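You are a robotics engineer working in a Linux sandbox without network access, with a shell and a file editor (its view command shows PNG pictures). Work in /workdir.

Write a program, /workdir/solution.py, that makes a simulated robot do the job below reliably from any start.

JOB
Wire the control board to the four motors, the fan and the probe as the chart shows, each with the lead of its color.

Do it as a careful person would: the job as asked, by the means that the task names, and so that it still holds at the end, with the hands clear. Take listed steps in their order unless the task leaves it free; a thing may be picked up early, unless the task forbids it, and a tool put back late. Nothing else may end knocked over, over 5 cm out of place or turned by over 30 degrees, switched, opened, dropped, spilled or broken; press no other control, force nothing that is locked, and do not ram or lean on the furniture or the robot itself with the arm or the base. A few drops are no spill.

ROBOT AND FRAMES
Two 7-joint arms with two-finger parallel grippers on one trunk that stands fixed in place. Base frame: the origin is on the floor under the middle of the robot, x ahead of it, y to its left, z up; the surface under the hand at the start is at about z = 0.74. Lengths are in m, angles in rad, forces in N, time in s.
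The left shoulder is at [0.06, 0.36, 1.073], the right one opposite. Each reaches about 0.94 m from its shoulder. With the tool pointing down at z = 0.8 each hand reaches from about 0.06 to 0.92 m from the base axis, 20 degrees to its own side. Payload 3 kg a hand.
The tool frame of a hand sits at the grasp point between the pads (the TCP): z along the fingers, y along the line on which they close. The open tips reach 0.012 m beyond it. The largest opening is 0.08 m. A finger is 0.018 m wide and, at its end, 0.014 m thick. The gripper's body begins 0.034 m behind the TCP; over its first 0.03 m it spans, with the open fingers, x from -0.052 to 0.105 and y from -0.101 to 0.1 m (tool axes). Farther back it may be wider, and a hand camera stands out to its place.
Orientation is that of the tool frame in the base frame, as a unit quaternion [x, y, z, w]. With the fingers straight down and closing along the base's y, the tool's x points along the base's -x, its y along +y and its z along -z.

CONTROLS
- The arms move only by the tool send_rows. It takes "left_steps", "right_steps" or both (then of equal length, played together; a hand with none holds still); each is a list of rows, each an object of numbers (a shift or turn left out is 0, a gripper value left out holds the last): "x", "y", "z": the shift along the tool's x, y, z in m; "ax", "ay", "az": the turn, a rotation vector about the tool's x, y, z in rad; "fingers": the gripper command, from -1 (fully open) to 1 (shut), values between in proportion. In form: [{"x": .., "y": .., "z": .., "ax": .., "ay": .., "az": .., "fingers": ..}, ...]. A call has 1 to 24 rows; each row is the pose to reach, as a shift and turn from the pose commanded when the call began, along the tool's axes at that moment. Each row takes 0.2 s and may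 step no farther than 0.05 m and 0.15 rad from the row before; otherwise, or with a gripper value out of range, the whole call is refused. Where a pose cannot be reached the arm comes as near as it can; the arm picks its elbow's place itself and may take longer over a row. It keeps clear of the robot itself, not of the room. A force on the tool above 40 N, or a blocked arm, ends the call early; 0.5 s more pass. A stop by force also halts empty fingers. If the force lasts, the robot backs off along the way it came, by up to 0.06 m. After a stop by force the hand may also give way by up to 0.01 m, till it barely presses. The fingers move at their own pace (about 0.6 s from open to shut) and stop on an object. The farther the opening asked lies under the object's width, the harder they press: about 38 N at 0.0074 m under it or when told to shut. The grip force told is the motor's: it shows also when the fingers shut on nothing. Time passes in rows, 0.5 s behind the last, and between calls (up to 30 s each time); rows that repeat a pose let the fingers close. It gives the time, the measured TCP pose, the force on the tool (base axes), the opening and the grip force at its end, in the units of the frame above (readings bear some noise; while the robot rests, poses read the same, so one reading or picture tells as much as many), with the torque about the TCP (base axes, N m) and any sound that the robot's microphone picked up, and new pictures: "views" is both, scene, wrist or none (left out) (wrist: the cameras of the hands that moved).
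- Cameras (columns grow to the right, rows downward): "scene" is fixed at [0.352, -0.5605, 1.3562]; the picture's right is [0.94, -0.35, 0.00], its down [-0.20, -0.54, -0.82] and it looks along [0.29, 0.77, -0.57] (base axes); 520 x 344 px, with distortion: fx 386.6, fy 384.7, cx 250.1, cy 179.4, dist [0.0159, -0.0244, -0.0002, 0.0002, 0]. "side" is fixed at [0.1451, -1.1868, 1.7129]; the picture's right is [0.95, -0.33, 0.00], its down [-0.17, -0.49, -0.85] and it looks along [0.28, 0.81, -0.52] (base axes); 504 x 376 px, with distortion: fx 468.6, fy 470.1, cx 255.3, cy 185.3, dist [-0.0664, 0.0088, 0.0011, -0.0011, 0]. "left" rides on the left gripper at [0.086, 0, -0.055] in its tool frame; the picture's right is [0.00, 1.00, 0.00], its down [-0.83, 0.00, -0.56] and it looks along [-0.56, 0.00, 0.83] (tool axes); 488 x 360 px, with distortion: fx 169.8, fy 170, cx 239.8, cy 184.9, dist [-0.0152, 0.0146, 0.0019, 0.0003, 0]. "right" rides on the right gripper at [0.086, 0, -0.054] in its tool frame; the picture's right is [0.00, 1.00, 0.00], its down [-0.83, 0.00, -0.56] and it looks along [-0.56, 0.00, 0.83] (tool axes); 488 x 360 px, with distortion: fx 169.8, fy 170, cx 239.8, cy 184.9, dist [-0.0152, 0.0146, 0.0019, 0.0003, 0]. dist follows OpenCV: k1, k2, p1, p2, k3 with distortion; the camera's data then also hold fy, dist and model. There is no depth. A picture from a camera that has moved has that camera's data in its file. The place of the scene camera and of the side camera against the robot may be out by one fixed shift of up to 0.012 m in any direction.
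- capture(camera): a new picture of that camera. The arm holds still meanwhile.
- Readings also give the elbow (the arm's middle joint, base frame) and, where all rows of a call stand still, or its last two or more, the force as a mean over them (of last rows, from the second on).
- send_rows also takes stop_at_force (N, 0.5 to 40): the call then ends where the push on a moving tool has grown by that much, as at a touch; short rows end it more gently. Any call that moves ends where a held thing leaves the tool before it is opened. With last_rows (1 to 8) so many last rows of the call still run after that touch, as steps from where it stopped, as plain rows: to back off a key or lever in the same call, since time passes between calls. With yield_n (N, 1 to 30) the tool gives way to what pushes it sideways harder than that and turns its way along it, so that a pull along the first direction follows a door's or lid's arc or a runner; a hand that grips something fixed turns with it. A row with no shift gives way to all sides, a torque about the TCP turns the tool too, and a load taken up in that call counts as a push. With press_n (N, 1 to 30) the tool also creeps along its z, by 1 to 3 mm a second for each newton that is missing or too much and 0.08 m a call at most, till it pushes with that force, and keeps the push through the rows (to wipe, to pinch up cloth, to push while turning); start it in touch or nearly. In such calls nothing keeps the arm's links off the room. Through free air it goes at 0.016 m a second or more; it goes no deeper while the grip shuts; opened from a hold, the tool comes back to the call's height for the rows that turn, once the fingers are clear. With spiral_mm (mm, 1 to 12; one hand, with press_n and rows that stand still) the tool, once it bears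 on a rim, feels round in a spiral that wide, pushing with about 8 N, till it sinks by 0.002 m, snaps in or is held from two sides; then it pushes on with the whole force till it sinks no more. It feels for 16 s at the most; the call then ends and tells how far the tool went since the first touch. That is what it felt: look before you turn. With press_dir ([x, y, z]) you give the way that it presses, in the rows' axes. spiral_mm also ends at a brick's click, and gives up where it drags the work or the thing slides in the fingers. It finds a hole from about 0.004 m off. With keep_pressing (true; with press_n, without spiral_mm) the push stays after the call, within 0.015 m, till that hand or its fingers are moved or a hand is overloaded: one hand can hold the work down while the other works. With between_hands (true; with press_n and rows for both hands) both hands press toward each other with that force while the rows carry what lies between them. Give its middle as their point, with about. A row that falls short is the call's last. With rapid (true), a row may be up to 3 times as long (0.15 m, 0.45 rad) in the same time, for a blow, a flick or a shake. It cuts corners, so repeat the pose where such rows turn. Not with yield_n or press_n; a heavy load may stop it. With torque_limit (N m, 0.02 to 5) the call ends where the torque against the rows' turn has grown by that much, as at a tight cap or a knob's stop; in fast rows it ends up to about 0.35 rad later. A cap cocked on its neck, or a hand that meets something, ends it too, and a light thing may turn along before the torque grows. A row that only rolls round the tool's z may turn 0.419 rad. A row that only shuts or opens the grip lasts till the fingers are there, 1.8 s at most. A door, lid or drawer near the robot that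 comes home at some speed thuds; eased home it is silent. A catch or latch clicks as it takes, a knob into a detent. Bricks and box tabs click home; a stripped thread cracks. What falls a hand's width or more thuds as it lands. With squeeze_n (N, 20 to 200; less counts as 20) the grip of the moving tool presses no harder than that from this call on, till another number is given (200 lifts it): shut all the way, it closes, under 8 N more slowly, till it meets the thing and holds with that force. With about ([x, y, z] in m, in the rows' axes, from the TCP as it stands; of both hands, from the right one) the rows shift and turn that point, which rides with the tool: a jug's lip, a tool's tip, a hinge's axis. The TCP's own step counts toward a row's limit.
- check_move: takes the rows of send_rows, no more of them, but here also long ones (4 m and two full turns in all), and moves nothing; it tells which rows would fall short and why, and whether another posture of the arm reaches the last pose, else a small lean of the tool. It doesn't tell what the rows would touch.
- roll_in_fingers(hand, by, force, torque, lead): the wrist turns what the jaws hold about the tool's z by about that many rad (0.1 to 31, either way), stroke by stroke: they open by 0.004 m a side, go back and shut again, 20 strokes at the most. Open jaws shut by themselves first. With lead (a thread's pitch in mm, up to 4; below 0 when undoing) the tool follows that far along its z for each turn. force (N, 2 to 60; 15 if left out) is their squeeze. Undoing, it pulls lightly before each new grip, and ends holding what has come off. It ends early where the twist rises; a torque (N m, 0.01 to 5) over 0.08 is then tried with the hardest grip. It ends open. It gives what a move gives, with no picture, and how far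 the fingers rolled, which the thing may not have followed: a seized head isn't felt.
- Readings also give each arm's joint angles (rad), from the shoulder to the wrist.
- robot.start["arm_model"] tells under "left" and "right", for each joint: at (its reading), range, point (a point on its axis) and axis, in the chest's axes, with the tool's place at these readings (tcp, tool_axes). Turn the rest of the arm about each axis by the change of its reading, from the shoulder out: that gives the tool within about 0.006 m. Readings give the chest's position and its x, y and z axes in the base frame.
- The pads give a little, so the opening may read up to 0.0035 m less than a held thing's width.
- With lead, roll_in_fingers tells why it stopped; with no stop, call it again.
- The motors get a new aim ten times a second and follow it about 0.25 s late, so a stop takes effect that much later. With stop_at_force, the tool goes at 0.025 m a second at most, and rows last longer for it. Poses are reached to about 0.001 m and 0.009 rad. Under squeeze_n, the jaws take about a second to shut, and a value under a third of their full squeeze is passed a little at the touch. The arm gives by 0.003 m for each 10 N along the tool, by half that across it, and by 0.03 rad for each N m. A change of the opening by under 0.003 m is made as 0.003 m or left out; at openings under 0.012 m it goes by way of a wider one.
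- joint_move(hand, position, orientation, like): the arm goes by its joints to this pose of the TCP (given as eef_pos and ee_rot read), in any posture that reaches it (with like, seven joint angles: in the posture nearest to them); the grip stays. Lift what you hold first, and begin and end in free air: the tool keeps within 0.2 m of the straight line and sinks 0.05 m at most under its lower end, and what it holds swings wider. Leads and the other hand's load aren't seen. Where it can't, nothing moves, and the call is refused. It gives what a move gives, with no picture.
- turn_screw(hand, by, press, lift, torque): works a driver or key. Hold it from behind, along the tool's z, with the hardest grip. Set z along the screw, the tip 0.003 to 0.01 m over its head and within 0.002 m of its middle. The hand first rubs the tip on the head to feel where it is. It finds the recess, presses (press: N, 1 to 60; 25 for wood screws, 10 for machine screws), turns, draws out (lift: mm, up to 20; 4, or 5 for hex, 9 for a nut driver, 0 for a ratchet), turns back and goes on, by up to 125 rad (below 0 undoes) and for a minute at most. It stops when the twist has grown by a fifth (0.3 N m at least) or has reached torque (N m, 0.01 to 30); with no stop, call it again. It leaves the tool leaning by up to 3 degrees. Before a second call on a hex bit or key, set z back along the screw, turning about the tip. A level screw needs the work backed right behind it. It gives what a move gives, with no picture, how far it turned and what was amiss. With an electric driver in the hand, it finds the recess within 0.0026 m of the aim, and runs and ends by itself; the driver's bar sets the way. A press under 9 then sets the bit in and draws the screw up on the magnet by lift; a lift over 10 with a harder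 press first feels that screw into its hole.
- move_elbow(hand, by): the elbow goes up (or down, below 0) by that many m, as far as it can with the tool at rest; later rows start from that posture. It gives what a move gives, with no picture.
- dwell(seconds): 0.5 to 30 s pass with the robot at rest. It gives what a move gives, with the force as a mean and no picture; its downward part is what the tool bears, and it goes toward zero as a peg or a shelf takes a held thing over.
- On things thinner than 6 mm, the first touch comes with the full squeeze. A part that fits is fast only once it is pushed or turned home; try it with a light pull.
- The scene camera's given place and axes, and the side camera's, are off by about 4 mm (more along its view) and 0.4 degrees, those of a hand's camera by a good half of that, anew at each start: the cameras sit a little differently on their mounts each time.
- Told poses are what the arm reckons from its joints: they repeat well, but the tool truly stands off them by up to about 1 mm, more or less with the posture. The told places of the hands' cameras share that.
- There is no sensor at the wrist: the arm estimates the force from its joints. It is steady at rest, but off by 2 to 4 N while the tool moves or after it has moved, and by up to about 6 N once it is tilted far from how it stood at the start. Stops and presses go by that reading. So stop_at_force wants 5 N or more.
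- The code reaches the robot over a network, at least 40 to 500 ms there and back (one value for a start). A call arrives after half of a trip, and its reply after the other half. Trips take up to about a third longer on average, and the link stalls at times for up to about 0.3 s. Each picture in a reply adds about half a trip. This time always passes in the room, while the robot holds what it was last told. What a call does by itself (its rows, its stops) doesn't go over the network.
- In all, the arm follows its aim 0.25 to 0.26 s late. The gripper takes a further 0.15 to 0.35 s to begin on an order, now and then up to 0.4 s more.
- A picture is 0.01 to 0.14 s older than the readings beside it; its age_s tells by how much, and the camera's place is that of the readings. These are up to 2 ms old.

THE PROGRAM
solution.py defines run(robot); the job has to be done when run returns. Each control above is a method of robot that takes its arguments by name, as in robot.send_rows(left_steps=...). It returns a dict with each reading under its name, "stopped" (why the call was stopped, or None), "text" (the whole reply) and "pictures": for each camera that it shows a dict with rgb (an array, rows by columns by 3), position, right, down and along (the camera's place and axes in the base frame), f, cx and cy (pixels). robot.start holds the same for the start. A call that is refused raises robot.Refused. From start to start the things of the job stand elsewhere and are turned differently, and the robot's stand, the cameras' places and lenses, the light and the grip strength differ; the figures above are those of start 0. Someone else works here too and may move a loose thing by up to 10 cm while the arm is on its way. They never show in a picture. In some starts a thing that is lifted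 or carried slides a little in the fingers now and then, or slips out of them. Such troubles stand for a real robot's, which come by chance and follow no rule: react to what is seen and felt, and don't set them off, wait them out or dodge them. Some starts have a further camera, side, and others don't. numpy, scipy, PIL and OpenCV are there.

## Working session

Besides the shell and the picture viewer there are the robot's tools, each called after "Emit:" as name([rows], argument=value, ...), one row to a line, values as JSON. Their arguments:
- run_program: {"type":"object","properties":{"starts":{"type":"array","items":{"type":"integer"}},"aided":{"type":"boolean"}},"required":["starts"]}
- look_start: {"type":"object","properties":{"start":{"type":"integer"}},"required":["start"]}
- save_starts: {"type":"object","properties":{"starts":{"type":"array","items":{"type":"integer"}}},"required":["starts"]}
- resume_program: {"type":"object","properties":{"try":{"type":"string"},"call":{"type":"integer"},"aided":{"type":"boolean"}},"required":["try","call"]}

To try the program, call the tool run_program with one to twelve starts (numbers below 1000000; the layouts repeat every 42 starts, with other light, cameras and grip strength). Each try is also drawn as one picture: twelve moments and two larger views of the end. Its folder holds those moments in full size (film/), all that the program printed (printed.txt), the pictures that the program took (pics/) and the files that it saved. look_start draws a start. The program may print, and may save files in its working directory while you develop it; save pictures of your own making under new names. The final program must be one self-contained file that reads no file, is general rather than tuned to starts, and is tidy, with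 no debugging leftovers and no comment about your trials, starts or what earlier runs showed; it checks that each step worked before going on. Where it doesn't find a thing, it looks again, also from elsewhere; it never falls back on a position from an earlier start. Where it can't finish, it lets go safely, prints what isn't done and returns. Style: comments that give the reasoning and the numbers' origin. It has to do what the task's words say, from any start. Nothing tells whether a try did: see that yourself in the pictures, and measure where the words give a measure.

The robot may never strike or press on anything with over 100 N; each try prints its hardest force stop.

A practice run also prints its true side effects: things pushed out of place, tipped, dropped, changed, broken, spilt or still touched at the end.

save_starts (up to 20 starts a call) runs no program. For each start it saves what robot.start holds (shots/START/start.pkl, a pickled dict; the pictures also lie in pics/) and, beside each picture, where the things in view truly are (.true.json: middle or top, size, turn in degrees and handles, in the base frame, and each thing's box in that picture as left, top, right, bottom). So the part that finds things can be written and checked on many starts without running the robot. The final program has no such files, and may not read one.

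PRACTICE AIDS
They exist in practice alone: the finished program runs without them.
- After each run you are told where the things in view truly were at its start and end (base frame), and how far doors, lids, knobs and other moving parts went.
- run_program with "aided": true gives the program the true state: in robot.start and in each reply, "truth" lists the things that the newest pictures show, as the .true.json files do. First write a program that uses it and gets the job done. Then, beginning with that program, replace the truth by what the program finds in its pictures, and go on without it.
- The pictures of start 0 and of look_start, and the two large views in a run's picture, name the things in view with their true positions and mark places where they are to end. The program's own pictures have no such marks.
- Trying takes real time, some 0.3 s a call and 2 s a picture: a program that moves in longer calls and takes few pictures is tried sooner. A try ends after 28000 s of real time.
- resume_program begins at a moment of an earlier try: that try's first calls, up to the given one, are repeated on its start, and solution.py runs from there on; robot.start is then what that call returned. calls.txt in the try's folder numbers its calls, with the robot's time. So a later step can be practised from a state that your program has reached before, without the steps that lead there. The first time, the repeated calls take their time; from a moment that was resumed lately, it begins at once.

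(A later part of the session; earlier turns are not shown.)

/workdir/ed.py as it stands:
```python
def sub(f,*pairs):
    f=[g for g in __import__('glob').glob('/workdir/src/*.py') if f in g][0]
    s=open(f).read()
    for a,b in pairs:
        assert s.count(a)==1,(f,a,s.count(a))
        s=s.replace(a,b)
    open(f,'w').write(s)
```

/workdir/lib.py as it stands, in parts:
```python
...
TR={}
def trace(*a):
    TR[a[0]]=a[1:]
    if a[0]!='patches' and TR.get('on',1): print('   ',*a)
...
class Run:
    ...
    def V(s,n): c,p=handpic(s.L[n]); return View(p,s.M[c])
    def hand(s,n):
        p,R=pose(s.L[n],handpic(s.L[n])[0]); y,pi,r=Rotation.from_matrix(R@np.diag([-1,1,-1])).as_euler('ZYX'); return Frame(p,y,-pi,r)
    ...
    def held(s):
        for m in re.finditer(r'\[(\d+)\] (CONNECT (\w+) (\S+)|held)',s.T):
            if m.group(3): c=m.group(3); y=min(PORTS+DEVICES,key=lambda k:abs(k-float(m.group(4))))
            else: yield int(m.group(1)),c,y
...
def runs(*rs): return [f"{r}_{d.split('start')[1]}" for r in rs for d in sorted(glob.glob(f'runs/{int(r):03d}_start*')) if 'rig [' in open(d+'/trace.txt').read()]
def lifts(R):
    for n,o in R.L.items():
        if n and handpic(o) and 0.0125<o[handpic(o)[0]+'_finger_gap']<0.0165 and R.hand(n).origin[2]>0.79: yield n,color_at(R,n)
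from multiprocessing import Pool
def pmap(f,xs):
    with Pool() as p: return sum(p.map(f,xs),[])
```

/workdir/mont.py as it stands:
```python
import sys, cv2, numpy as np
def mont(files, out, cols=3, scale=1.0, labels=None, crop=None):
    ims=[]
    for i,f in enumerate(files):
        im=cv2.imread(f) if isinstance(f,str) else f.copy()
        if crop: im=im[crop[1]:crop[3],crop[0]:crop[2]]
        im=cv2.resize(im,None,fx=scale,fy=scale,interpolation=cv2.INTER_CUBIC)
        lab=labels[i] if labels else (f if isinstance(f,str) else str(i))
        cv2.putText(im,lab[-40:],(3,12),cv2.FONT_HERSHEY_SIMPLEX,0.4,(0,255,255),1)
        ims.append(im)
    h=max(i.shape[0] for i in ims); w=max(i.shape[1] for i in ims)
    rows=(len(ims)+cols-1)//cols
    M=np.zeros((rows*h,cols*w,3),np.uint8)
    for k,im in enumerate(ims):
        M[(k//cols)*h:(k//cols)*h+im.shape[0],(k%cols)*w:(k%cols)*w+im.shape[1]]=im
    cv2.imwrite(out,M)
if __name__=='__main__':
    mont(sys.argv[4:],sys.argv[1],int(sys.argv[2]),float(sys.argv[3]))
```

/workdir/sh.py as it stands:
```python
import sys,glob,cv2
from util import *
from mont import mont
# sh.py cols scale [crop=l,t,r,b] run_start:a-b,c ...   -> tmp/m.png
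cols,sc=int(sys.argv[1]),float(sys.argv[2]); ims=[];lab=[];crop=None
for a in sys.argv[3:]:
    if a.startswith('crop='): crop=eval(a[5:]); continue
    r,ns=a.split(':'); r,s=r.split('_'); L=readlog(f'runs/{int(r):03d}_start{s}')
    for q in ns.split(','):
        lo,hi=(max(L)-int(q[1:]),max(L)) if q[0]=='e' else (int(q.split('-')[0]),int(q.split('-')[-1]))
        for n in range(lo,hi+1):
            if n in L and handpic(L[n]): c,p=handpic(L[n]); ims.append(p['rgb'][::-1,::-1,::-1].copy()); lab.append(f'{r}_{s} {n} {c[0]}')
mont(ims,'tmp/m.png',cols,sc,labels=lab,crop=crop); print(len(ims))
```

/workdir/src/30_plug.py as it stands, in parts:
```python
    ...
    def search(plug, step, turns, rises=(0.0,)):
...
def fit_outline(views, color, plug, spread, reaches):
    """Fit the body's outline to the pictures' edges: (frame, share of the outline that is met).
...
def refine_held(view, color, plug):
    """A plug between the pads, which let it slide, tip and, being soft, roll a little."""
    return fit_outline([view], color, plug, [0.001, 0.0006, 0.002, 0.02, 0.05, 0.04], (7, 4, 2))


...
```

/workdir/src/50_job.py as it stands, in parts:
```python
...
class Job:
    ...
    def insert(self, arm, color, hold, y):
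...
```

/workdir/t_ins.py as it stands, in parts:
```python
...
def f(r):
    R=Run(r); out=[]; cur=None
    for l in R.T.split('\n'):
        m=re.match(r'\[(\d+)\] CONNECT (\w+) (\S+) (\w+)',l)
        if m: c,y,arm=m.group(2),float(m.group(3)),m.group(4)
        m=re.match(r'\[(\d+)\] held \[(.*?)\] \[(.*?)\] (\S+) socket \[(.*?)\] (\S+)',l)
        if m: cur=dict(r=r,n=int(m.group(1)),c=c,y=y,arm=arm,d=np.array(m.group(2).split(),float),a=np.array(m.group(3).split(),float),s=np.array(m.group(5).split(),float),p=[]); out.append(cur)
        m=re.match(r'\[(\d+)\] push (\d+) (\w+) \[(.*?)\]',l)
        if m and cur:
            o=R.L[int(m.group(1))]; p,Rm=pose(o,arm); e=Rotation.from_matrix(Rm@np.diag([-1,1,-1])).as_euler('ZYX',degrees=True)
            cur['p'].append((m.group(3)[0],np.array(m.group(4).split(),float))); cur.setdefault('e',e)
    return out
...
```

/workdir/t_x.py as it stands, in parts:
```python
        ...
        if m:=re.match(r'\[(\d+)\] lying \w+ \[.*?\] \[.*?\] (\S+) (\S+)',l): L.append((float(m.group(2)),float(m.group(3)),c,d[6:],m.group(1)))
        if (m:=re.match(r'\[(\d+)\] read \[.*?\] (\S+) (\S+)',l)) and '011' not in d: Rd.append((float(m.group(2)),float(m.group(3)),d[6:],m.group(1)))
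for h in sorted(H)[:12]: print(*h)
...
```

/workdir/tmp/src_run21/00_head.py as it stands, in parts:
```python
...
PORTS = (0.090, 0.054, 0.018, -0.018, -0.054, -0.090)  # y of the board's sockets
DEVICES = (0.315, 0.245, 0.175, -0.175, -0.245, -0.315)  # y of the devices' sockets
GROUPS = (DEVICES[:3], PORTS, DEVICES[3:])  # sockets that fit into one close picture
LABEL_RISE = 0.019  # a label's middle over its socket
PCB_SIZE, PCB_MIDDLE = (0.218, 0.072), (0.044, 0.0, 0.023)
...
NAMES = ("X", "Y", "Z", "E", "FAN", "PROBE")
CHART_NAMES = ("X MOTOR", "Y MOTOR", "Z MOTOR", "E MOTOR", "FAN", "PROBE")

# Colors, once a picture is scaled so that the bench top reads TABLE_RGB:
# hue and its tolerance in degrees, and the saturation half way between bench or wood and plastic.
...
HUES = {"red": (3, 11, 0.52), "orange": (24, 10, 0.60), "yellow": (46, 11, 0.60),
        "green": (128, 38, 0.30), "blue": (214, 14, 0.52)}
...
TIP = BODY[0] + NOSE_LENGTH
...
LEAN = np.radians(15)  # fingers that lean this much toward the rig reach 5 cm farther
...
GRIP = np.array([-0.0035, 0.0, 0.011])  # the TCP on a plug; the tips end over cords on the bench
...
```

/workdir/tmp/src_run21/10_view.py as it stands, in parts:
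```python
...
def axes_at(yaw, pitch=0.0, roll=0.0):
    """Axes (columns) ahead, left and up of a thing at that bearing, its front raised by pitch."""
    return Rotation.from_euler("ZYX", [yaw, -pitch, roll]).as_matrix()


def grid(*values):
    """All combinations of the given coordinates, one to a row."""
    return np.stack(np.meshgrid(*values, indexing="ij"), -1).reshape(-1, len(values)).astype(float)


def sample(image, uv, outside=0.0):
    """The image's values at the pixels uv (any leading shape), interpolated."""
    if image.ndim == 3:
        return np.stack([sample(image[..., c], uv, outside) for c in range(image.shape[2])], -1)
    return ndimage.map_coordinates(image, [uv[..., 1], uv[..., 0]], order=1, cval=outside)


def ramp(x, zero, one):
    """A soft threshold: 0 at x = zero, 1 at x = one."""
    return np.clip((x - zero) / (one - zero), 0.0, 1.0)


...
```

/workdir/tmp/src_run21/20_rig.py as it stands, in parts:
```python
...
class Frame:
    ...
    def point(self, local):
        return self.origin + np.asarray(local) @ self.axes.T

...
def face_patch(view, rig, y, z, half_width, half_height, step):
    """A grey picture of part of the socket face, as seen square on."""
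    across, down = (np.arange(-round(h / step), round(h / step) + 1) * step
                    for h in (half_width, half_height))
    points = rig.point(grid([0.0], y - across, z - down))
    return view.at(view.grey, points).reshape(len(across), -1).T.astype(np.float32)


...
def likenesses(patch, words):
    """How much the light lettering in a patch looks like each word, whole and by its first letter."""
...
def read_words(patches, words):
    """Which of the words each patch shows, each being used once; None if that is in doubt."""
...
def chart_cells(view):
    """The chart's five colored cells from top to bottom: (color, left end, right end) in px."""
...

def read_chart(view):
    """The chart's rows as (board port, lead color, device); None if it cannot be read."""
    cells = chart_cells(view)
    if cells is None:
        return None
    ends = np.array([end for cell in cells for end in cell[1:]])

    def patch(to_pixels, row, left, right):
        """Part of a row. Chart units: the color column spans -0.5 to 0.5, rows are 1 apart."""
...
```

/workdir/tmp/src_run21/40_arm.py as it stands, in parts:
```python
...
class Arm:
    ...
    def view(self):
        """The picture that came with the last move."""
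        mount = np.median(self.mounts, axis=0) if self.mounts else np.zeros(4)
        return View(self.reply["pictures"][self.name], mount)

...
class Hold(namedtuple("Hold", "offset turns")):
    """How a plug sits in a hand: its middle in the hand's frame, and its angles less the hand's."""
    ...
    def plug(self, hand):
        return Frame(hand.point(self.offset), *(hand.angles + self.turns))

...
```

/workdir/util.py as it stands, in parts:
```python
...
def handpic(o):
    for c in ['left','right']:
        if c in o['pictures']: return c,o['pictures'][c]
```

View /workdir/tmp/m.png

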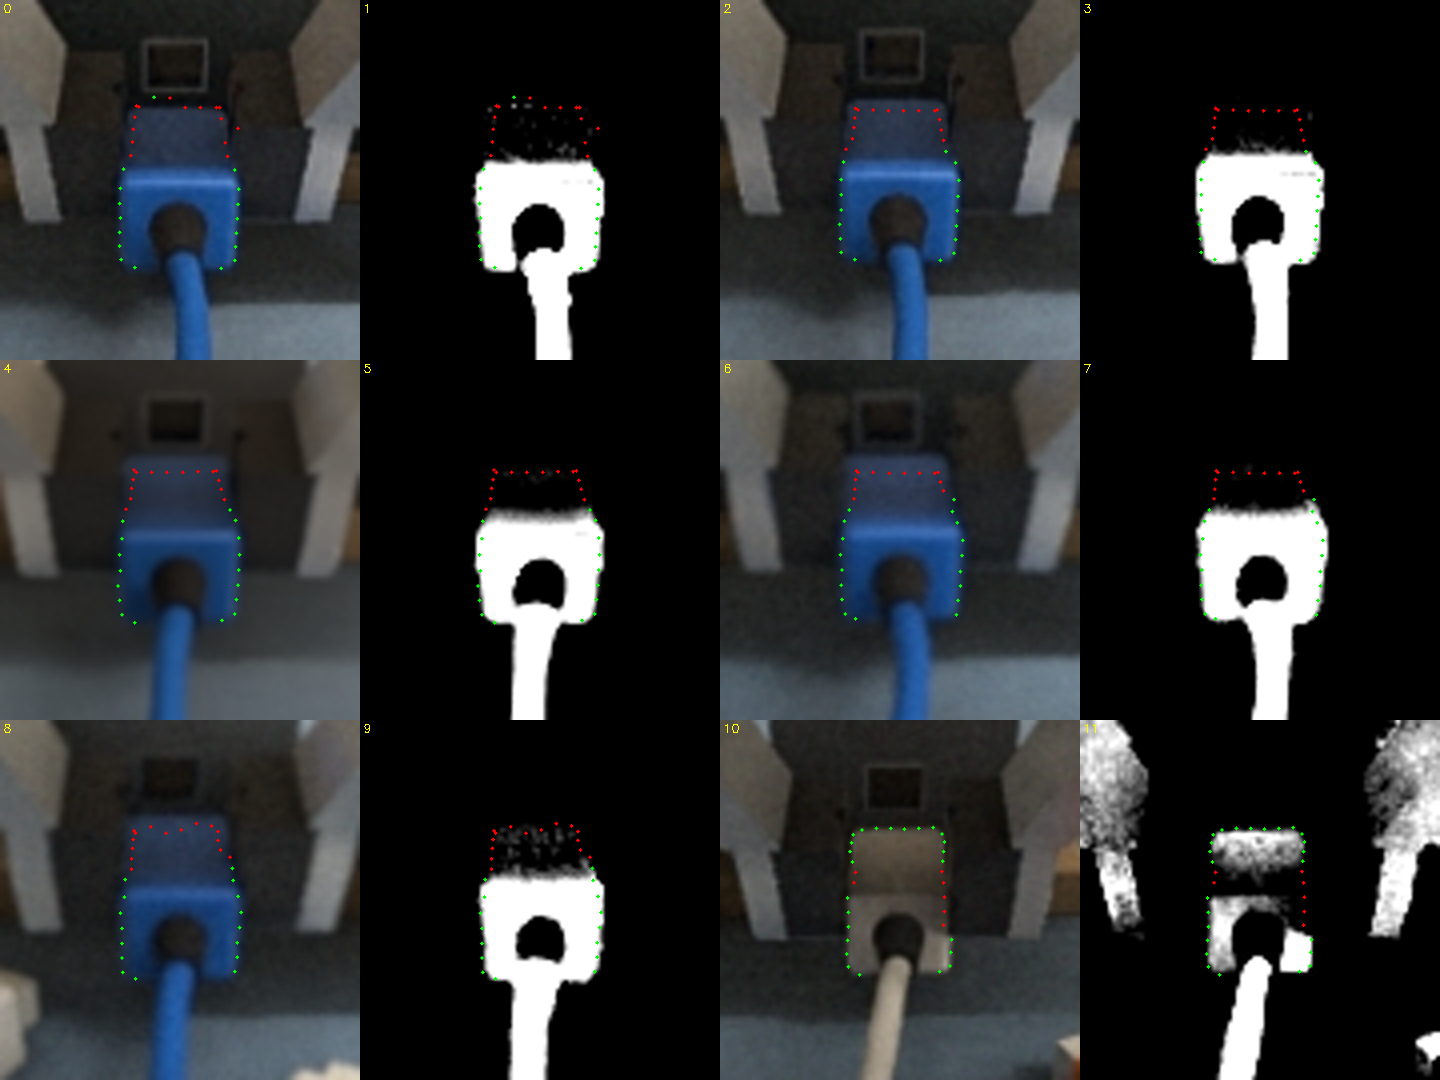

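```bash
cd /workdir && python - <<'E'
from ed import sub
sub('view',('''    @cached_property
    def masks(self):
        """For each lead color, and for black, how surely each pixel shows it (0 to 1)."""
        hue, saturation, value = cv2.split(cv2.cvtColor(self.balanced, cv2.COLOR_RGB2HSV))
        masks = {}
        for color, (middle, tolerance, least) in HUES.items():
            off = np.abs((hue - middle + 180) % 360 - 180)
            masks[color] = (ramp(off, tolerance + 2, tolerance - 2) * ramp(value, 0.12, 0.25)
                            * ramp(saturation, least - 0.08, least + 0.08))
''','''    @cached_property
    def hsv(self):
        return cv2.split(cv2.cvtColor(self.balanced, cv2.COLOR_RGB2HSV))

    def hue_mask(self, middle, tolerance, least):
        """How surely each pixel has about that hue and at least that saturation (0 to 1)."""
        hue, saturation, value = self.hsv
        off = np.abs((hue - middle + 180) % 360 - 180)
        return (ramp(off, tolerance + 2, tolerance - 2) * ramp(value, 0.12, 0.25)
                * ramp(saturation, least - 0.08, least + 0.08))

    @cached_property
    def masks(self):
        """For each lead color, and for black, how surely each pixel shows it (0 to 1)."""
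        _, saturation, value = self.hsv
        masks = {color: self.hue_mask(*limits) for color, limits in HUES.items()}
'''))
sub('plug',('''being soft, roll a little."""
''','''being soft, roll a little."""
    if color == "blue":
        view.masks[color] = view.hue_mask(*DULL_BLUE)
'''))
sub('head',('''COLORS = (*HUES''','''DULL_BLUE = (218, 18, 0.34)  # a blue plug's top under the hand; the bench stays below 0.26
COLORS = (*HUES'''))
E
cat > t_met.py <<'E'
from lib import *
TR['on']=0
def one(name):
    R=Run(name); out=[]
    for n,c,y in R.held():
        v=R.V(n); h=R.hand(n); p=Hold(-axes_at(0,LEAN).T@GRIP,np.array([0,-LEAN,0])).plug(h)
        q0,m0=fit_outline([v], c, p, [0.001, 0.0006, 0.002, 0.02, 0.05, 0.04], (7, 4, 2))
        q,met=refine_held(v,c,p) if c=='blue' else (q0,m0)
        tail=R.T[R.T.index(f'[{n}] held'):]; first=re.search(r'push (\d+) (\w+) \[(.*?)\]',tail)
        out.append((c,round(float(met),2),round(float(m0),2),name,n,(q.point([TIP,0,0])-q0.point([TIP,0,0]))*1000,np.degrees(q.pitch-q0.pitch).round(1),first.group(0) if first else None))
    return out
rows=sorted(pmap(one,runs(17,18,21)),key=lambda r:r[:2])
for c in COLORS:
    r=[x for x in rows if x[0]==c]; print(c,len(r),[(x[1],x[3],x[4]) for x in r[:5]])
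for x in sorted([x for x in rows if x[0]=='blue'],key=lambda x:-abs(x[5][2]))[:16]: print(*x)
print(np.median([x[5] for x in rows if x[0]=='blue' and x[2]>0.9],0))
E
time python t_met.py
```

```text
red 76 [(0.88, '21_397', 87), (0.91, '17_28', 77), (0.91, '17_32', 185), (0.91, '21_353', 22), (0.91, '21_353', 37)]
orange 75 [(0.94, '17_19', 160), (0.97, '17_24', 193), (0.97, '17_25', 228), (0.97, '18_2023', 195), (0.97, '18_3047', 179)]
yellow 76 [(0.91, '17_29', 146), (0.94, '17_28', 181), (0.97, '17_29', 192), (0.97, '17_33', 234), (0.97, '21_265', 209)]
green 73 [(0.59, '21_397', 56), (0.78, '17_32', 39), (0.78, '18_77785', 100), (0.81, '17_20', 87), (0.81, '17_20', 102)]
blue 73 [(0.88, '21_397', 39), (0.91, '21_397', 23), (0.91, '21_89', 102), (0.94, '17_22', 54), (0.94, '17_29', 69)]
white 73 [(0.66, '21_905', 141), (0.75, '18_39', 70), (0.78, '21_265', 99), (0.81, '17_28', 92), (0.81, '18_3047', 145)]
blue 1.0 0.53 21_265 33 [ 1.21  0.09 -2.25] -2.3 push 16 False [ 0.1 -0.1  0.5]
blue 1.0 0.56 18_39 37 [ 0.06 -0.27  1.87] 3.1 push 16 False [2.8 0.  0.1]
blue 0.97 0.48 18_39 21 [0.22 0.31 1.71] 2.2 push 16 True [ 8.1 -0.2  0.1]
blue 1.0 0.5 21_265 52 [ 0.22 -0.11  1.71] 3.2 push 16 False [ 5.1  0.3 -0.4]
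blue 0.91 0.62 21_397 23 [0.22 0.01 0.89] 1.8 push 16 False [ 5.8 -0.4  1. ]
blue 0.97 0.53 18_37 54 [ 0.24 -0.07  0.84] 1.7 push 16 False [ 3.6 -0.   0.2]
blue 1.0 0.81 21_44 50 [0.17 0.22 0.68] 1.3 push 16 False [ 5.5  0.2 -0.6]
blue 1.0 1.0 17_20 70 [-0.18 -0.25  0.66] 1.0 push 16 True [ 8.7 -0.4 -0.5]
blue 0.97 0.91 18_123456 212 [-0.24  0.39  0.65] 0.9 push 16 False [ 7.8 -0.7 -0.3]
blue 1.0 0.94 17_34 140 [-0.12 -0.    0.64] 1.0 push 16 False [ 4.4  0.3 -0.5]
blue 0.97 0.53 17_28 141 [ 0.45 -0.05  0.63] 1.7 push 16 False [4.  0.  0.1]
blue 0.97 0.72 21_89 117 [0.35 0.77 0.61] 1.4 push 16 False [ 6.3 -0.5 -0.1]
blue 1.0 0.88 17_27 105 [0.11 0.08 0.61] 1.1 push 16 False [ 5.  -0.4  0.2]
blue 0.94 0.75 18_37 69 [ 0.05 -0.22  0.59] 1.1 push 16 False [ 3.9  0.3 -0.6]
blue 0.91 0.88 21_89 102 [ 0.06 -0.03  0.57] 1.1 push 16 False [ 5.9  0.2 -0.1]
blue 0.97 0.5 21_265 37 [0.46 0.05 0.57] 1.5 push 28 True [-0.1  1.   1.5]
[-0.07 -0.07  0.1 ]
real	0m22.709s
user	0m39.831s
sys	0m1.334s
```

```bash
cd /workdir && grep -n "DULL_BLUE" src/*.py | head; python - <<'E'
from ed import sub
sub('job',('if met < 0.45 or np.any','if met < 0.35 or np.any'))
E
grep -n "read\|rig " runs/017_start28/trace.txt runs/021_start265/trace.txt runs/021_start134/trace.txt
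cat > t_lab2.py <<'E'
from lib import *
import lib
TR['on']=0
rows=[]
for name,firsts in (('17_28',(5,8)),('21_265',(6,9))):
    R=Run(name)
    ns=[int(m.group(1)) for m in re.finditer(r'\[(\d+)\] rig ',R.T)]
    pics=[n for n in R.L if n and handpic(R.L[n])]
    for e in ns:
        three=[n for n in pics if n<=e][-3:]
        views={}
        for g,n in zip(GROUPS,three): views.update(dict.fromkeys(g,R.V(n)))
        for ys in (PORTS,DEVICES):
            P=[face_patch(views[y],R.rig,y,LABEL_RISE,0.017 if y in PORTS else 0.021,0.0068,0.0002) for y in ys]
            Lk=np.array([likenesses(p,NAMES) for p in P]); print(name,e,np.diag(Lk))
            rows.append(np.hstack([np.pad(p,((2,2),(2,213-p.shape[1]))) for p in P]))
cv2.imwrite('tmp/m.png',np.vstack(rows))
E
python t_lab2.py
```

```text
src/00_head.py:46:DULL_BLUE = (218, 18, 0.34)  # a blue plug's top under the hand; the bench stays below 0.26
src/30_plug.py:186:        view.masks[color] = view.hue_mask(*DULL_BLUE)
runs/017_start28/trace.txt:1:[4] read [0 1 2 3 4 5] 2.44 1.09
runs/017_start28/trace.txt:2:[4] read [0 1 2 3 4 5] 2.56 0.55
runs/017_start28/trace.txt:3:[8] rig [757.7 130.4 769.3] 0.0018 0.69
runs/017_start28/trace.txt:4:[8] read [0 1 2 3 4 5] 2.54 1.5
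runs/017_start28/trace.txt:5:[8] read [0 1 2 3 4 5] 1.31 1.14
runs/017_start28/trace.txt:6:[12] rig [757.1 130.7 768.9] -0.0002 0.95
runs/017_start28/trace.txt:7:[12] read [0 1 2 3 4 5] 2.22 1.55
runs/017_start28/trace.txt:8:[12] read [0 1 2 3 4 5] -0.25 0.43
runs/017_start28/trace.txt:9:[16] rig [757.2 130.4 769.3] 0.0022 0.62
runs/017_start28/trace.txt:10:[16] read [0 1 2 3 4 5] 2.56 1.44
runs/017_start28/trace.txt:11:[16] read [0 1 2 3 4 5] 2.46 1.46
runs/021_start265/trace.txt:1:[4] read [0 1 2 3 4 5] 2.56 1.32
runs/021_start265/trace.txt:2:[4] read [0 1 2 3 4 5] 2.55 0.7
runs/021_start265/trace.txt:3:[8] rig [808.1 129.6 769.7] -0.0007 0.87
runs/021_start265/trace.txt:4:[8] read [0 1 2 3 4 5] 2.54 1.55
runs/021_start265/trace.txt:5:[8] read [0 1 2 3 4 5] 1.28 0.85
runs/021_start265/trace.txt:6:[13] rig [807.6 129.6 769.6] -0.0002 0.57
runs/021_start265/trace.txt:7:[13] read [0 1 2 3 4 5] 2.53 1.66
runs/021_start265/trace.txt:8:[13] read [0 1 2 3 4 5] 0.15 1.15
runs/021_start265/trace.txt:9:[18] rig [807.9 129.8 769.7] -0.0003 0.73
runs/021_start265/trace.txt:10:[18] read [0 1 2 3 4 5] 2.49 1.63
runs/021_start265/trace.txt:11:[18] read [0 1 2 3 4 5] 2.49 1.59
runs/021_start134/trace.txt:1:[4] read [5 0 1 2 3 4] 1.69 1.0
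runs/021_start134/trace.txt:2:[4] read [5 0 1 2 3 4] 0.93 0.34
runs/021_start134/trace.txt:3:[5] read [0 1 2 3 4 5] 2.22 0.85
runs/021_start134/trace.txt:4:[5] read [0 1 2 3 4 5] 2.54 0.34
runs/021_start134/trace.txt:5:[9] rig [807.4 129.2 769.1] 0.0013 1.55
runs/021_start134/trace.txt:6:[9] read [0 1 2 3 4 5] 2.57 1.35
runs/021_start134/trace.txt:7:[9] read [0 1 2 3 4 5] 2.45 1.38
17_28 8 [2.86 2.85 2.85 2.75 2.54 2.65]
17_28 8 [2.87 2.85 1.33 2.76 2.44 2.68]
17_28 12 [2.82 2.84 2.78 2.75 2.07 2.57]
17_28 12 [ 0.24  2.85  2.78 -0.09  2.58  1.24]
17_28 16 [2.81 2.85 2.86 2.76 2.55 2.69]
17_28 16 [2.85 2.71 2.83 2.68 2.45 2.66]
21_265 8 [2.87 2.8  2.75 2.71 2.55 2.67]
21_265 8 [2.81 2.77 1.27 2.73 2.57 2.75]
21_265 13 [2.65 2.82 2.84 2.77 2.55 2.7 ]
21_265 13 [0.25 2.83 0.59 2.67 2.62 2.69]
21_265 18 [2.86 2.83 2.8  2.65 2.5  2.68]
21_265 18 [2.81 2.78 2.83 2.68 2.53 2.79][ WARN:0@10.776] global loadsave.cpp:1063 imwrite_ Unsupported depth image for selected encoder is fallbacked to CV_8U.
```

View /workdir/tmp/m.png

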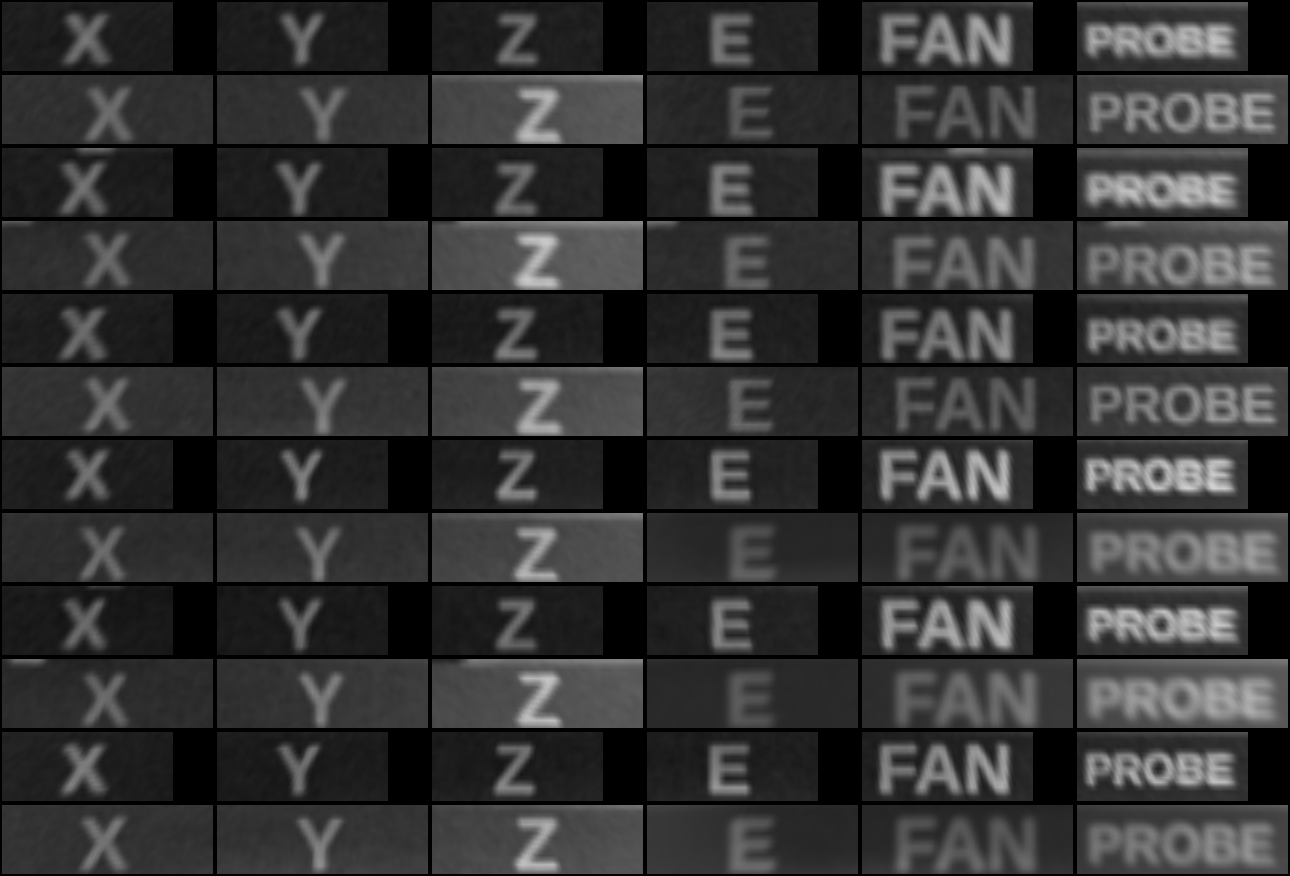

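```bash
cd /workdir && cat > t_lab3.py <<'E'
from lib import *
import lib
TR['on']=0
def one(name):
    R=Run(name); out=[]
    ns=[int(m.group(1)) for m in re.finditer(r'\[(\d+)\] rig ',R.T)]
    pics=[n for n in R.L if n and handpic(R.L[n])]
    for e in ns:
        three=[n for n in pics if n<=e][-3:]
        views={}
        for g,n in zip(GROUPS,three): views.update(dict.fromkeys(g,R.V(n)))
        for rise in (0.019,0.0182,0.0178,0.0174):
          for ys in (PORTS,DEVICES):
            P=[face_patch(views[y],R.rig,y,rise,0.017 if y in PORTS else 0.021,0.0068,0.0002) for y in ys]
            lib.read_words(P,NAMES); ch,b,l=TR['read']
            out.append((rise,round(float(b),2),round(float(l),2),list(ch)==list(range(6)),name,e,ys is PORTS))
    return out
rows=pmap(one,runs(11,17,18,21))
for rise in (0.019,0.0182,0.0178,0.0174):
    print(rise,sorted(r[1:] for r in rows if r[0]==rise)[:5])
E
python t_lab3.py; python sh.py 2 1.5 21_134:4-5
```

```text
0.019 [(-0.09, 0.43, True, '17_28', 12, False), (0.25, 0.51, True, '21_265', 13, False), (1.27, 0.85, True, '21_265', 8, False), (1.33, 1.12, True, '17_28', 8, False), (2.07, 1.5, True, '17_28', 12, True)]
0.0182 [(-0.24, 0.45, True, '17_28', 12, False), (-0.03, 1.04, True, '21_265', 13, False), (2.32, 1.6, True, '11_17', 7, True), (2.35, 1.24, True, '21_397', 8, False), (2.36, 1.66, True, '18_37', 8, False)]
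0.0178 [(2.32, 1.6, True, '11_17', 7, True), (2.34, 1.22, True, '21_397', 8, False), (2.34, 1.66, True, '18_37', 8, False), (2.36, 1.73, True, '17_22', 8, False), (2.37, 1.67, True, '18_3047', 8, True)]
0.0174 [(2.2, 1.08, True, '21_397', 8, False), (2.29, 1.7, True, '17_22', 8, False), (2.32, 1.6, True, '11_17', 7, True), (2.32, 1.61, True, '21_265', 18, False), (2.34, 1.66, True, '18_37', 8, False)]
2
```

View /workdir/tmp/m.png

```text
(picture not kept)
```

```bash
cd /workdir && sed -i 's/^LABEL_RISE = 0.019 /LABEL_RISE = 0.0176 /' src/00_head.py && grep -n LABEL_RISE src/00_head.py && cat > t_ch3.py <<'E'
from lib import *
import lib
TR['on']=0
def one(name):
    R=Run(name); out=[]
    rign=int(re.search(r'\[(\d+)\] rig ',R.T).group(1))
    for n in sorted({int(m.group(1)) for m in re.finditer(r'\[(\d+)\] read ',R.T)}):
        if n>=rign: continue
        v=R.V(n); v.table_rgb=R.V([k for k in R.L if k and k<n and handpic(R.L[k]) and R.hand(k).pitch<0.6][-1]).table_rgb
        cells=chart_cells(v); ends=np.array([e for c in cells for e in c[1:]]); r=[]
        for white in (0,5):
            places=np.array([[s,row] for row in range(6) if row!=white for s in (-.5,.5)]); H=cv2.findHomography(places,ends)[0]
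            def patch(l,rr):
                a,d=np.arange(l,rr,0.004),np.arange(white-.3,white+.3,.016)
                return sample(v.grey,cv2.perspectiveTransform(grid(a,d)[None],H)[0])
            L,D=patch(-.45,.45),patch(-1.15,-.58)
            r.append([np.median(L)/np.median(D),L.mean()/D.mean(),np.percentile(L,25)/np.percentile(D,25),np.median(L)/np.percentile(D,25),np.abs(cv2.perspectiveTransform(places[None],H)[0]-ends).max()])
        out.append((name,n,np.array(r)))
    return out
rows=pmap(one,runs(11,17,18,21))
A=np.array([r[2] for r in rows]); print(len(A),'head max',A[:,0].max(0),'true min',A[:,1].min(0),'ratio min',(A[:,1]/A[:,0]).min(0))
for r in sorted(rows,key=lambda r:r[2][1,0]/r[2][0,0])[:5]: print(r[0],r[1],r[2][0],r[2][1])
E
python t_ch3.py
```

```text
34:LABEL_RISE = 0.0176  # a label's middle over its socket
75 head max [1.44 1.54 1.83 2.02 1.02] true min [1.17 1.25 1.36 1.6  0.34] ratio min [0.91 0.9  0.84 0.86 1.  ]
21_134 4 [1.44 1.54 1.83 2.02 0.55] [1.3  1.39 1.53 1.73 0.55]
17_24 4 [1.33 1.26 1.34 1.55 0.77] [1.26 1.34 1.45 1.63 0.77]
17_32 4 [1.16 1.13 1.22 1.32 0.34] [1.17 1.25 1.36 1.6  0.34]
11_6 18 [1.17 1.15 1.27 1.35 0.53] [1.26 1.35 1.5  1.71 0.53]
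21_134 5 [1.2  1.15 1.21 1.33 0.54] [1.29 1.36 1.5  1.68 0.54]
```

```bash
cd /workdir && grep -n "read" runs/017_start24/trace.txt | head -4; python - <<'E'
from ed import sub
s=open('src/20_rig.py').read()
a=s.index('def read_chart(view):')
s=s[:a]+'''def chart_patch(view, to_pixels, row, column):
    """A cell of the chart. Chart units: the color column spans -0.5 to 0.5, rows are 1 apart."""
    across, down = np.arange(*column, 0.004), np.arange(row - 0.3, row + 0.3, 0.016)
    uv = cv2.perspectiveTransform(grid(across, down)[None], to_pixels)[0]
    return sample(view.grey, uv).reshape(len(across), -1).T


def read_chart(view):
    """The chart's rows as (board port, lead color, device); None if it cannot be read."""
    cells = chart_cells(view)
    if cells is None:
        return None
    ends = np.array([end for cell in cells for end in cell[1:]])
    # The white cell does not stand out from the sheet. Its row is the one that leaves the others
    # evenly spaced and has a port's name on one side and a device's on the other.
    options = []
    for white in range(6):
        places = np.array([[side, row] for row in range(6) if row != white for side in (-0.5, 0.5)])
        to_pixels = cv2.findHomography(places, ends)[0]
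        if to_pixels is None:
            continue
        if np.abs(cv2.perspectiveTransform(places[None], to_pixels)[0] - ends).max() < 3.5:
            likeness = sum(max(likenesses(chart_patch(view, to_pixels, white, column), words))
                           for column, words in CHART_COLUMNS)
            options.append((likeness, white, to_pixels))
    if not options:
        return None
    trace("white", [(round(float(option[0]), 2), option[1]) for option in options])
    _, white, to_pixels = max(options, key=lambda option: option[0])
    colors = [cell[0] for cell in cells]
    colors.insert(white, "white")
    ports, devices = (
        read_words([chart_patch(view, to_pixels, row, column) for row in range(6)], words)
        for column, words in CHART_COLUMNS)
    if ports is None or devices is None:
        return None
    return [(NAMES[p], color, NAMES[d]) for p, color, d in zip(ports, colors, devices)]
'''
open('src/20_rig.py','w').write(s)
sub('head',('''CHART_NAMES = ("X MOTOR", "Y MOTOR", "Z MOTOR", "E MOTOR", "FAN", "PROBE")
''','''CHART_NAMES = ("X MOTOR", "Y MOTOR", "Z MOTOR", "E MOTOR", "FAN", "PROBE")
CHART_COLUMNS = ((-1.17, -0.55), NAMES), ((0.55, 1.19), CHART_NAMES)  # in widths of a color cell
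'''))
E
cat > t_ch4.py <<'E'
from lib import *
import lib
TR['on']=0
def one(name):
    R=Run(name); out=[]
    rign=int(re.search(r'\[(\d+)\] rig ',R.T).group(1))
    for n in sorted({int(m.group(1)) for m in re.finditer(r'\[(\d+)\] read ',R.T)}):
        if n>=rign: continue
        v=R.V(n); v.table_rgb=R.V([k for k in R.L if k and k<n and handpic(R.L[k]) and R.hand(k).pitch<0.6][-1]).table_rgb
        r=read_chart(v); w=dict((b,a) for a,b in TR['white'][0])
        out.append((round(w[5]-max(x for k,x in w.items() if k!=5),2),name,n,r==list(zip(NAMES,['red','yellow','green','blue','orange','white'],NAMES)),round(float(TR['read'][2]),2)))
    return out
rows=sorted(pmap(one,runs(10,11,17,18,21))); print(len(rows),sum(r[3] for r in rows),rows[:5]); print(sorted(rows,key=lambda r:r[4])[:8])
E
python t_ch4.py
```

```text
1:[4] read [5 0 1 2 3 4] 1.88 0.88
2:[4] read [5 0 1 2 3 4] 1.79 0.48
4:[8] read [0 1 2 3 4 5] 2.57 1.3
5:[8] read [0 1 2 3 4 5] 2.59 1.48
88 88 [(1.78, '17_24', 4, True, 0.48), (2.28, '11_6', 67, True, 0.54), (2.31, '11_6', 47, True, 0.52), (2.33, '11_6', 66, True, 0.42), (2.39, '17_22', 4, True, 0.59)]
[(2.58, '21_134', 4, True, 0.34), (2.71, '21_134', 5, True, 0.34), (3.19, '11_6', 56, True, 0.35), (2.53, '11_6', 6, True, 0.38), (2.76, '11_6', 16, True, 0.38), (2.75, '10_12', 4, True, 0.39), (2.58, '11_23', 4, True, 0.4), (2.72, '11_6', 26, True, 0.4)]
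```

```bash
cd /workdir; awk 'length>105 && !/trace\(/ {print FILENAME":"FNR":"length": "$0}' src/*.py; python -m pyflakes --version; python -m pycodestyle --version; python --version
```

```text
src/10_view.py:105:106:         masks["black"] = ramp(value, 0.75, 0.45) * ramp(warmth, -0.22, -0.08) * ramp(saturation, 0.6, 0.4)
src/20_rig.py:115:113:         window = np.pad(patch, ((0, 0), (0, height)))[top - 8:bottom + 9, left - 8:left + round(max(widths)) + 8]
src/20_rig.py:117:112:                    for size in grid(widths, height * np.array([0.85, 0.93, 1]), height * np.array([0.05, 0.1])))
src/20_rig.py:120:113:     return [match(word, [width - 2, width + 2]) + 2 * match(word[0], height * np.array([0.65, 0.75, 0.85, 0.95]))
src/20_rig.py:149:108:         mask = cv2.morphologyEx((view.masks[color] > 0.3).astype(np.uint8), cv2.MORPH_OPEN, np.ones((3, 3)))
src/30_plug.py:14:112: ROUND_BODY = np.r_[grid([-12, -4, 4, 12], [-10.5, 10.5], [-7, 8]), grid([-17, 17], [-7.5, 7.5], [-7, 8])] / 1000
src/30_plug.py:46:110:         scores = np.mean([[plug_scores(view, color, origins, yaw) for yaw in yaws] for view in views], axis=0)
src/30_plug.py:60:106:     return (u > margin) & (u < view.grey.shape[1] - 1 - margin) & (v > margin) & (v < FINGER_ROW - margin)
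src/30_plug.py:77:106:         usable &= ~crosses_box(plug.local(view.position), plug.local(points), -BODY - 0.002, BODY + 0.002)
src/30_plug.py:103:115:     lines = np.array([np.outer(np.arange(0.006, 0.025, 0.003), unit(angle)) for angle in np.arange(0, np.pi, 0.1)])
src/30_plug.py:104:114:     before, after = (view.at(view.masks[lower], points[:, None, None] + side * lines).mean(2) for side in (-1, 1))
src/30_plug.py:129:114:         rows = np.r_[rows[~crosses_box(eye, rows[:, :3], *NOSE_BOX)], nose[~crosses_box(eye, nose[:, :3], *body)]]
src/30_plug.py:174:108:         x = least_squares(lambda x: np.r_[misses(x) / 0.7, x / spread], x, loss="soft_l1", x_scale=spread).x
src/30_plug.py:220:108:     shows = np.mean([view.at(ndimage.gaussian_filter(view.masks[color], 1.5), points) for view in views], 0)
src/30_plug.py:222:111:     return [Frame(point, yaw) for point, yaw, seen in zip(points[best], yaws[best], shows[best]) if seen > 0.4]
src/40_arm.py:40:114:         return any(line.startswith("heard") and sound in line for line in self.reply.get("text", "").splitlines())
src/40_arm.py:58:109:         return self.spare_reach(pose) > spare and twist < np.radians(105) and abs(pose.yaw) < np.radians(150)
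src/40_arm.py:92:114:             self.aim = Frame.of(part[-1].numbers + free * miss * (0.3 if np.abs(miss[:3]).max() < 0.002 else 0.7))
src/40_arm.py:103:112:         """Take the empty hand somewhere, over the plugs; over the rig too, if the fingers are past its face."""
src/40_arm.py:107:114:         if not self.move(*(end.at_height(height) for end in ends if end.height < height - 0.01), pose, **options):
src/50_job.py:105:110:         for x, y, height in ((0.0, -0.02, 0.25), (-0.03, -0.02, 0.26), (0.02, 0.0, 0.24), (0.0, -0.05, 0.26)):
src/50_job.py:140:125:             found += [old._replace(score=old.score * (0.45 if plain_to_see(view, self.rig, [old.plug.origin], 40)[0] else 1))
src/50_job.py:144:107:             loose += sorted(found, key=lambda seen: -min(seen.score, SURE))[:len(self.open_sockets(color))]
src/50_job.py:148:108:                 self.on_top[upper.color, lower.color] += crossings(view, self.rig, upper.color, lower.color)
src/50_job.py:160:108:         return next((other.plug for other in self.loose if other.color == seen.color and other is not seen),
src/50_job.py:172:111:                 gaps = np.linalg.norm((np.linspace(final, now, 12) - seen.plug.origin)[..., :2], axis=2).min(1)
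src/50_job.py:180:108:         orders = {order: sum(map(hindrances.get, combinations(order, 2))) for order in permutations(colors)}
src/50_job.py:223:116:         boxes = [(PLANK_FRONT, 0.0, PLANK_HALF, -0.022), (0.0, 0.0, 0.34, 0.028), (0.008, self.probe, 0.008, 0.072)]
src/50_job.py:226:114:         rises = [z[(x > front - 0.003) & (np.abs(y - at) < half + 0.003)] - top for front, at, half, top in boxes]
src/50_job.py:237:106:             return arm.look(pose.shifted(max(0.01 - self.clearance(pose, SET_FREE), 0) * UP), AROUND_PLUG)
src/50_job.py:243:111:                 plug = min(found, key=lambda seen: distance(seen.plug, old) - 0.1 * min(seen.score, SURE)).plug
src/50_job.py:256:119:         between = grid(np.arange(-0.01, 0.011, 0.004), np.arange(-0.012, 0.013, 0.002), np.arange(-0.009, 0.03, 0.002))
src/50_job.py:265:110:             for turn, roll, shift in grid(turns_about(0.25, 0.5), turns_about(0.17, 0.3), turns_about(0.002)):
src/50_job.py:270:109:             origin = spot.at_height(max(spot.height + 0.008, 0.0125)).origin  # the tips just clear the bench
src/50_job.py:282:119:                 alike = distance(old.pose, grip.pose) + 0.08 * np.abs(old.pose.angles - grip.pose.angles).max() < 0.015
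src/50_job.py:314:110:         if not arm.move(low.at_height(CARRY_HEIGHT), step=0.01, stop_at_force=TOUCH, settle=2, views="wrist"):
src/50_job.py:322:114:         arm.move(*(pose.shifted(rise * UP) for rise in np.linspace(0.003, 0, 5)), step=0.005, stop_at_force=TOUCH)
src/50_job.py:328:139:             steps = (Frame.of(x) for a, b in pairwise(way) for x in np.linspace(a.numbers, b.numbers, round(distance(a, b) / 0.01), False))
src/50_job.py:333:111:         ways = ([pose.at_height(height) for pose in (arm.aim, arm.aim.shifted(-back * self.rig.ahead), *poses)]
src/50_job.py:353:113:         for spot in grid(np.arange(-0.22, -0.07, 0.02), np.arange(-0.42, 0.43, 0.01), [BODY[2] - SOCKET_HEIGHT]):
src/50_job.py:359:107:             pose = Frame(np.r_[pose.origin[:2], plug.origin[2] + GRIP[2]], pose.yaw, min(pose.pitch, LEAN))
src/50_job.py:362:116:             raised = points + np.outer(ramp(self.rig.local(points)[:, 0], -0.14, -0.04) * SOCKET_HEIGHT - 0.005, UP)
src/50_job.py:363:118:             crowd = np.where(in_sight(view, points), np.maximum(view.at(leads, points), view.at(leads, raised)), 0.06)
src/50_job.py:366:127:                     + 2 * np.linalg.norm(way) + pull * np.hypot(spot[0] + 0.14, spot[1] - goal) + 0.2 * abs(plug.yaw - yaws[0])
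src/50_job.py:368:113:                     + (side * (spot - far_end)[1] < 0.04) + (np.linalg.norm(spot - far_end) > CORD_LENGTH - 0.06)
src/50_job.py:383:106:         self.carry(arm, origin.shifted(-max(self.rig.local(origin.origin)[0] + 0.06, 0) * self.rig.ahead))
src/50_job.py:400:112:             more = force - float(np.clip(-arm.force @ self.rig.ahead - 3, 0, 8))  # some push stays after a stop
src/50_job.py:429:117:         if met < 0.35 or np.any(np.abs(held.local(arm.pose.origin) - GRIP - [-0.002, 0, 0]) > [0.007, 0.003, 0.006]):
src/50_job.py:434:111:         hold = Hold.of(Frame(held.origin, arm.pose.yaw, held.pitch, np.clip(held.roll, -0.14, 0.14)), arm.pose)
src/50_job.py:436:110:             entry = hold.hand(Frame(socket - axes_at(self.rig.yaw, pitch) @ [TIP, 0, 0], self.rig.yaw, pitch))
src/50_job.py:437:111:             if 8 < np.degrees(entry.pitch) < 27 and arm.spare_reach(entry.shifted(0.016 * self.rig.ahead)) > 0:
src/50_job.py:446:113:             arm.reach(entry.shifted(-0.012 * self.rig.ahead), entry.shifted(-0.004 * self.rig.ahead), step=0.006)
src/50_job.py:456:112:         arm = self.take(self.arm_for(grip, self.pushed_home(y)) or self.arm_for(grip) or self.nearest_arm(grip))
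src/50_job.py:484:111:         fits = (refine_seated(views, self.wanted[y], self.plug_at(y, depth)) for depth in (NOSE_LENGTH, 0.004))
Python 3.13.15
python3.13: No module named pyflakes
python3.13: No module named pycodestyle
```

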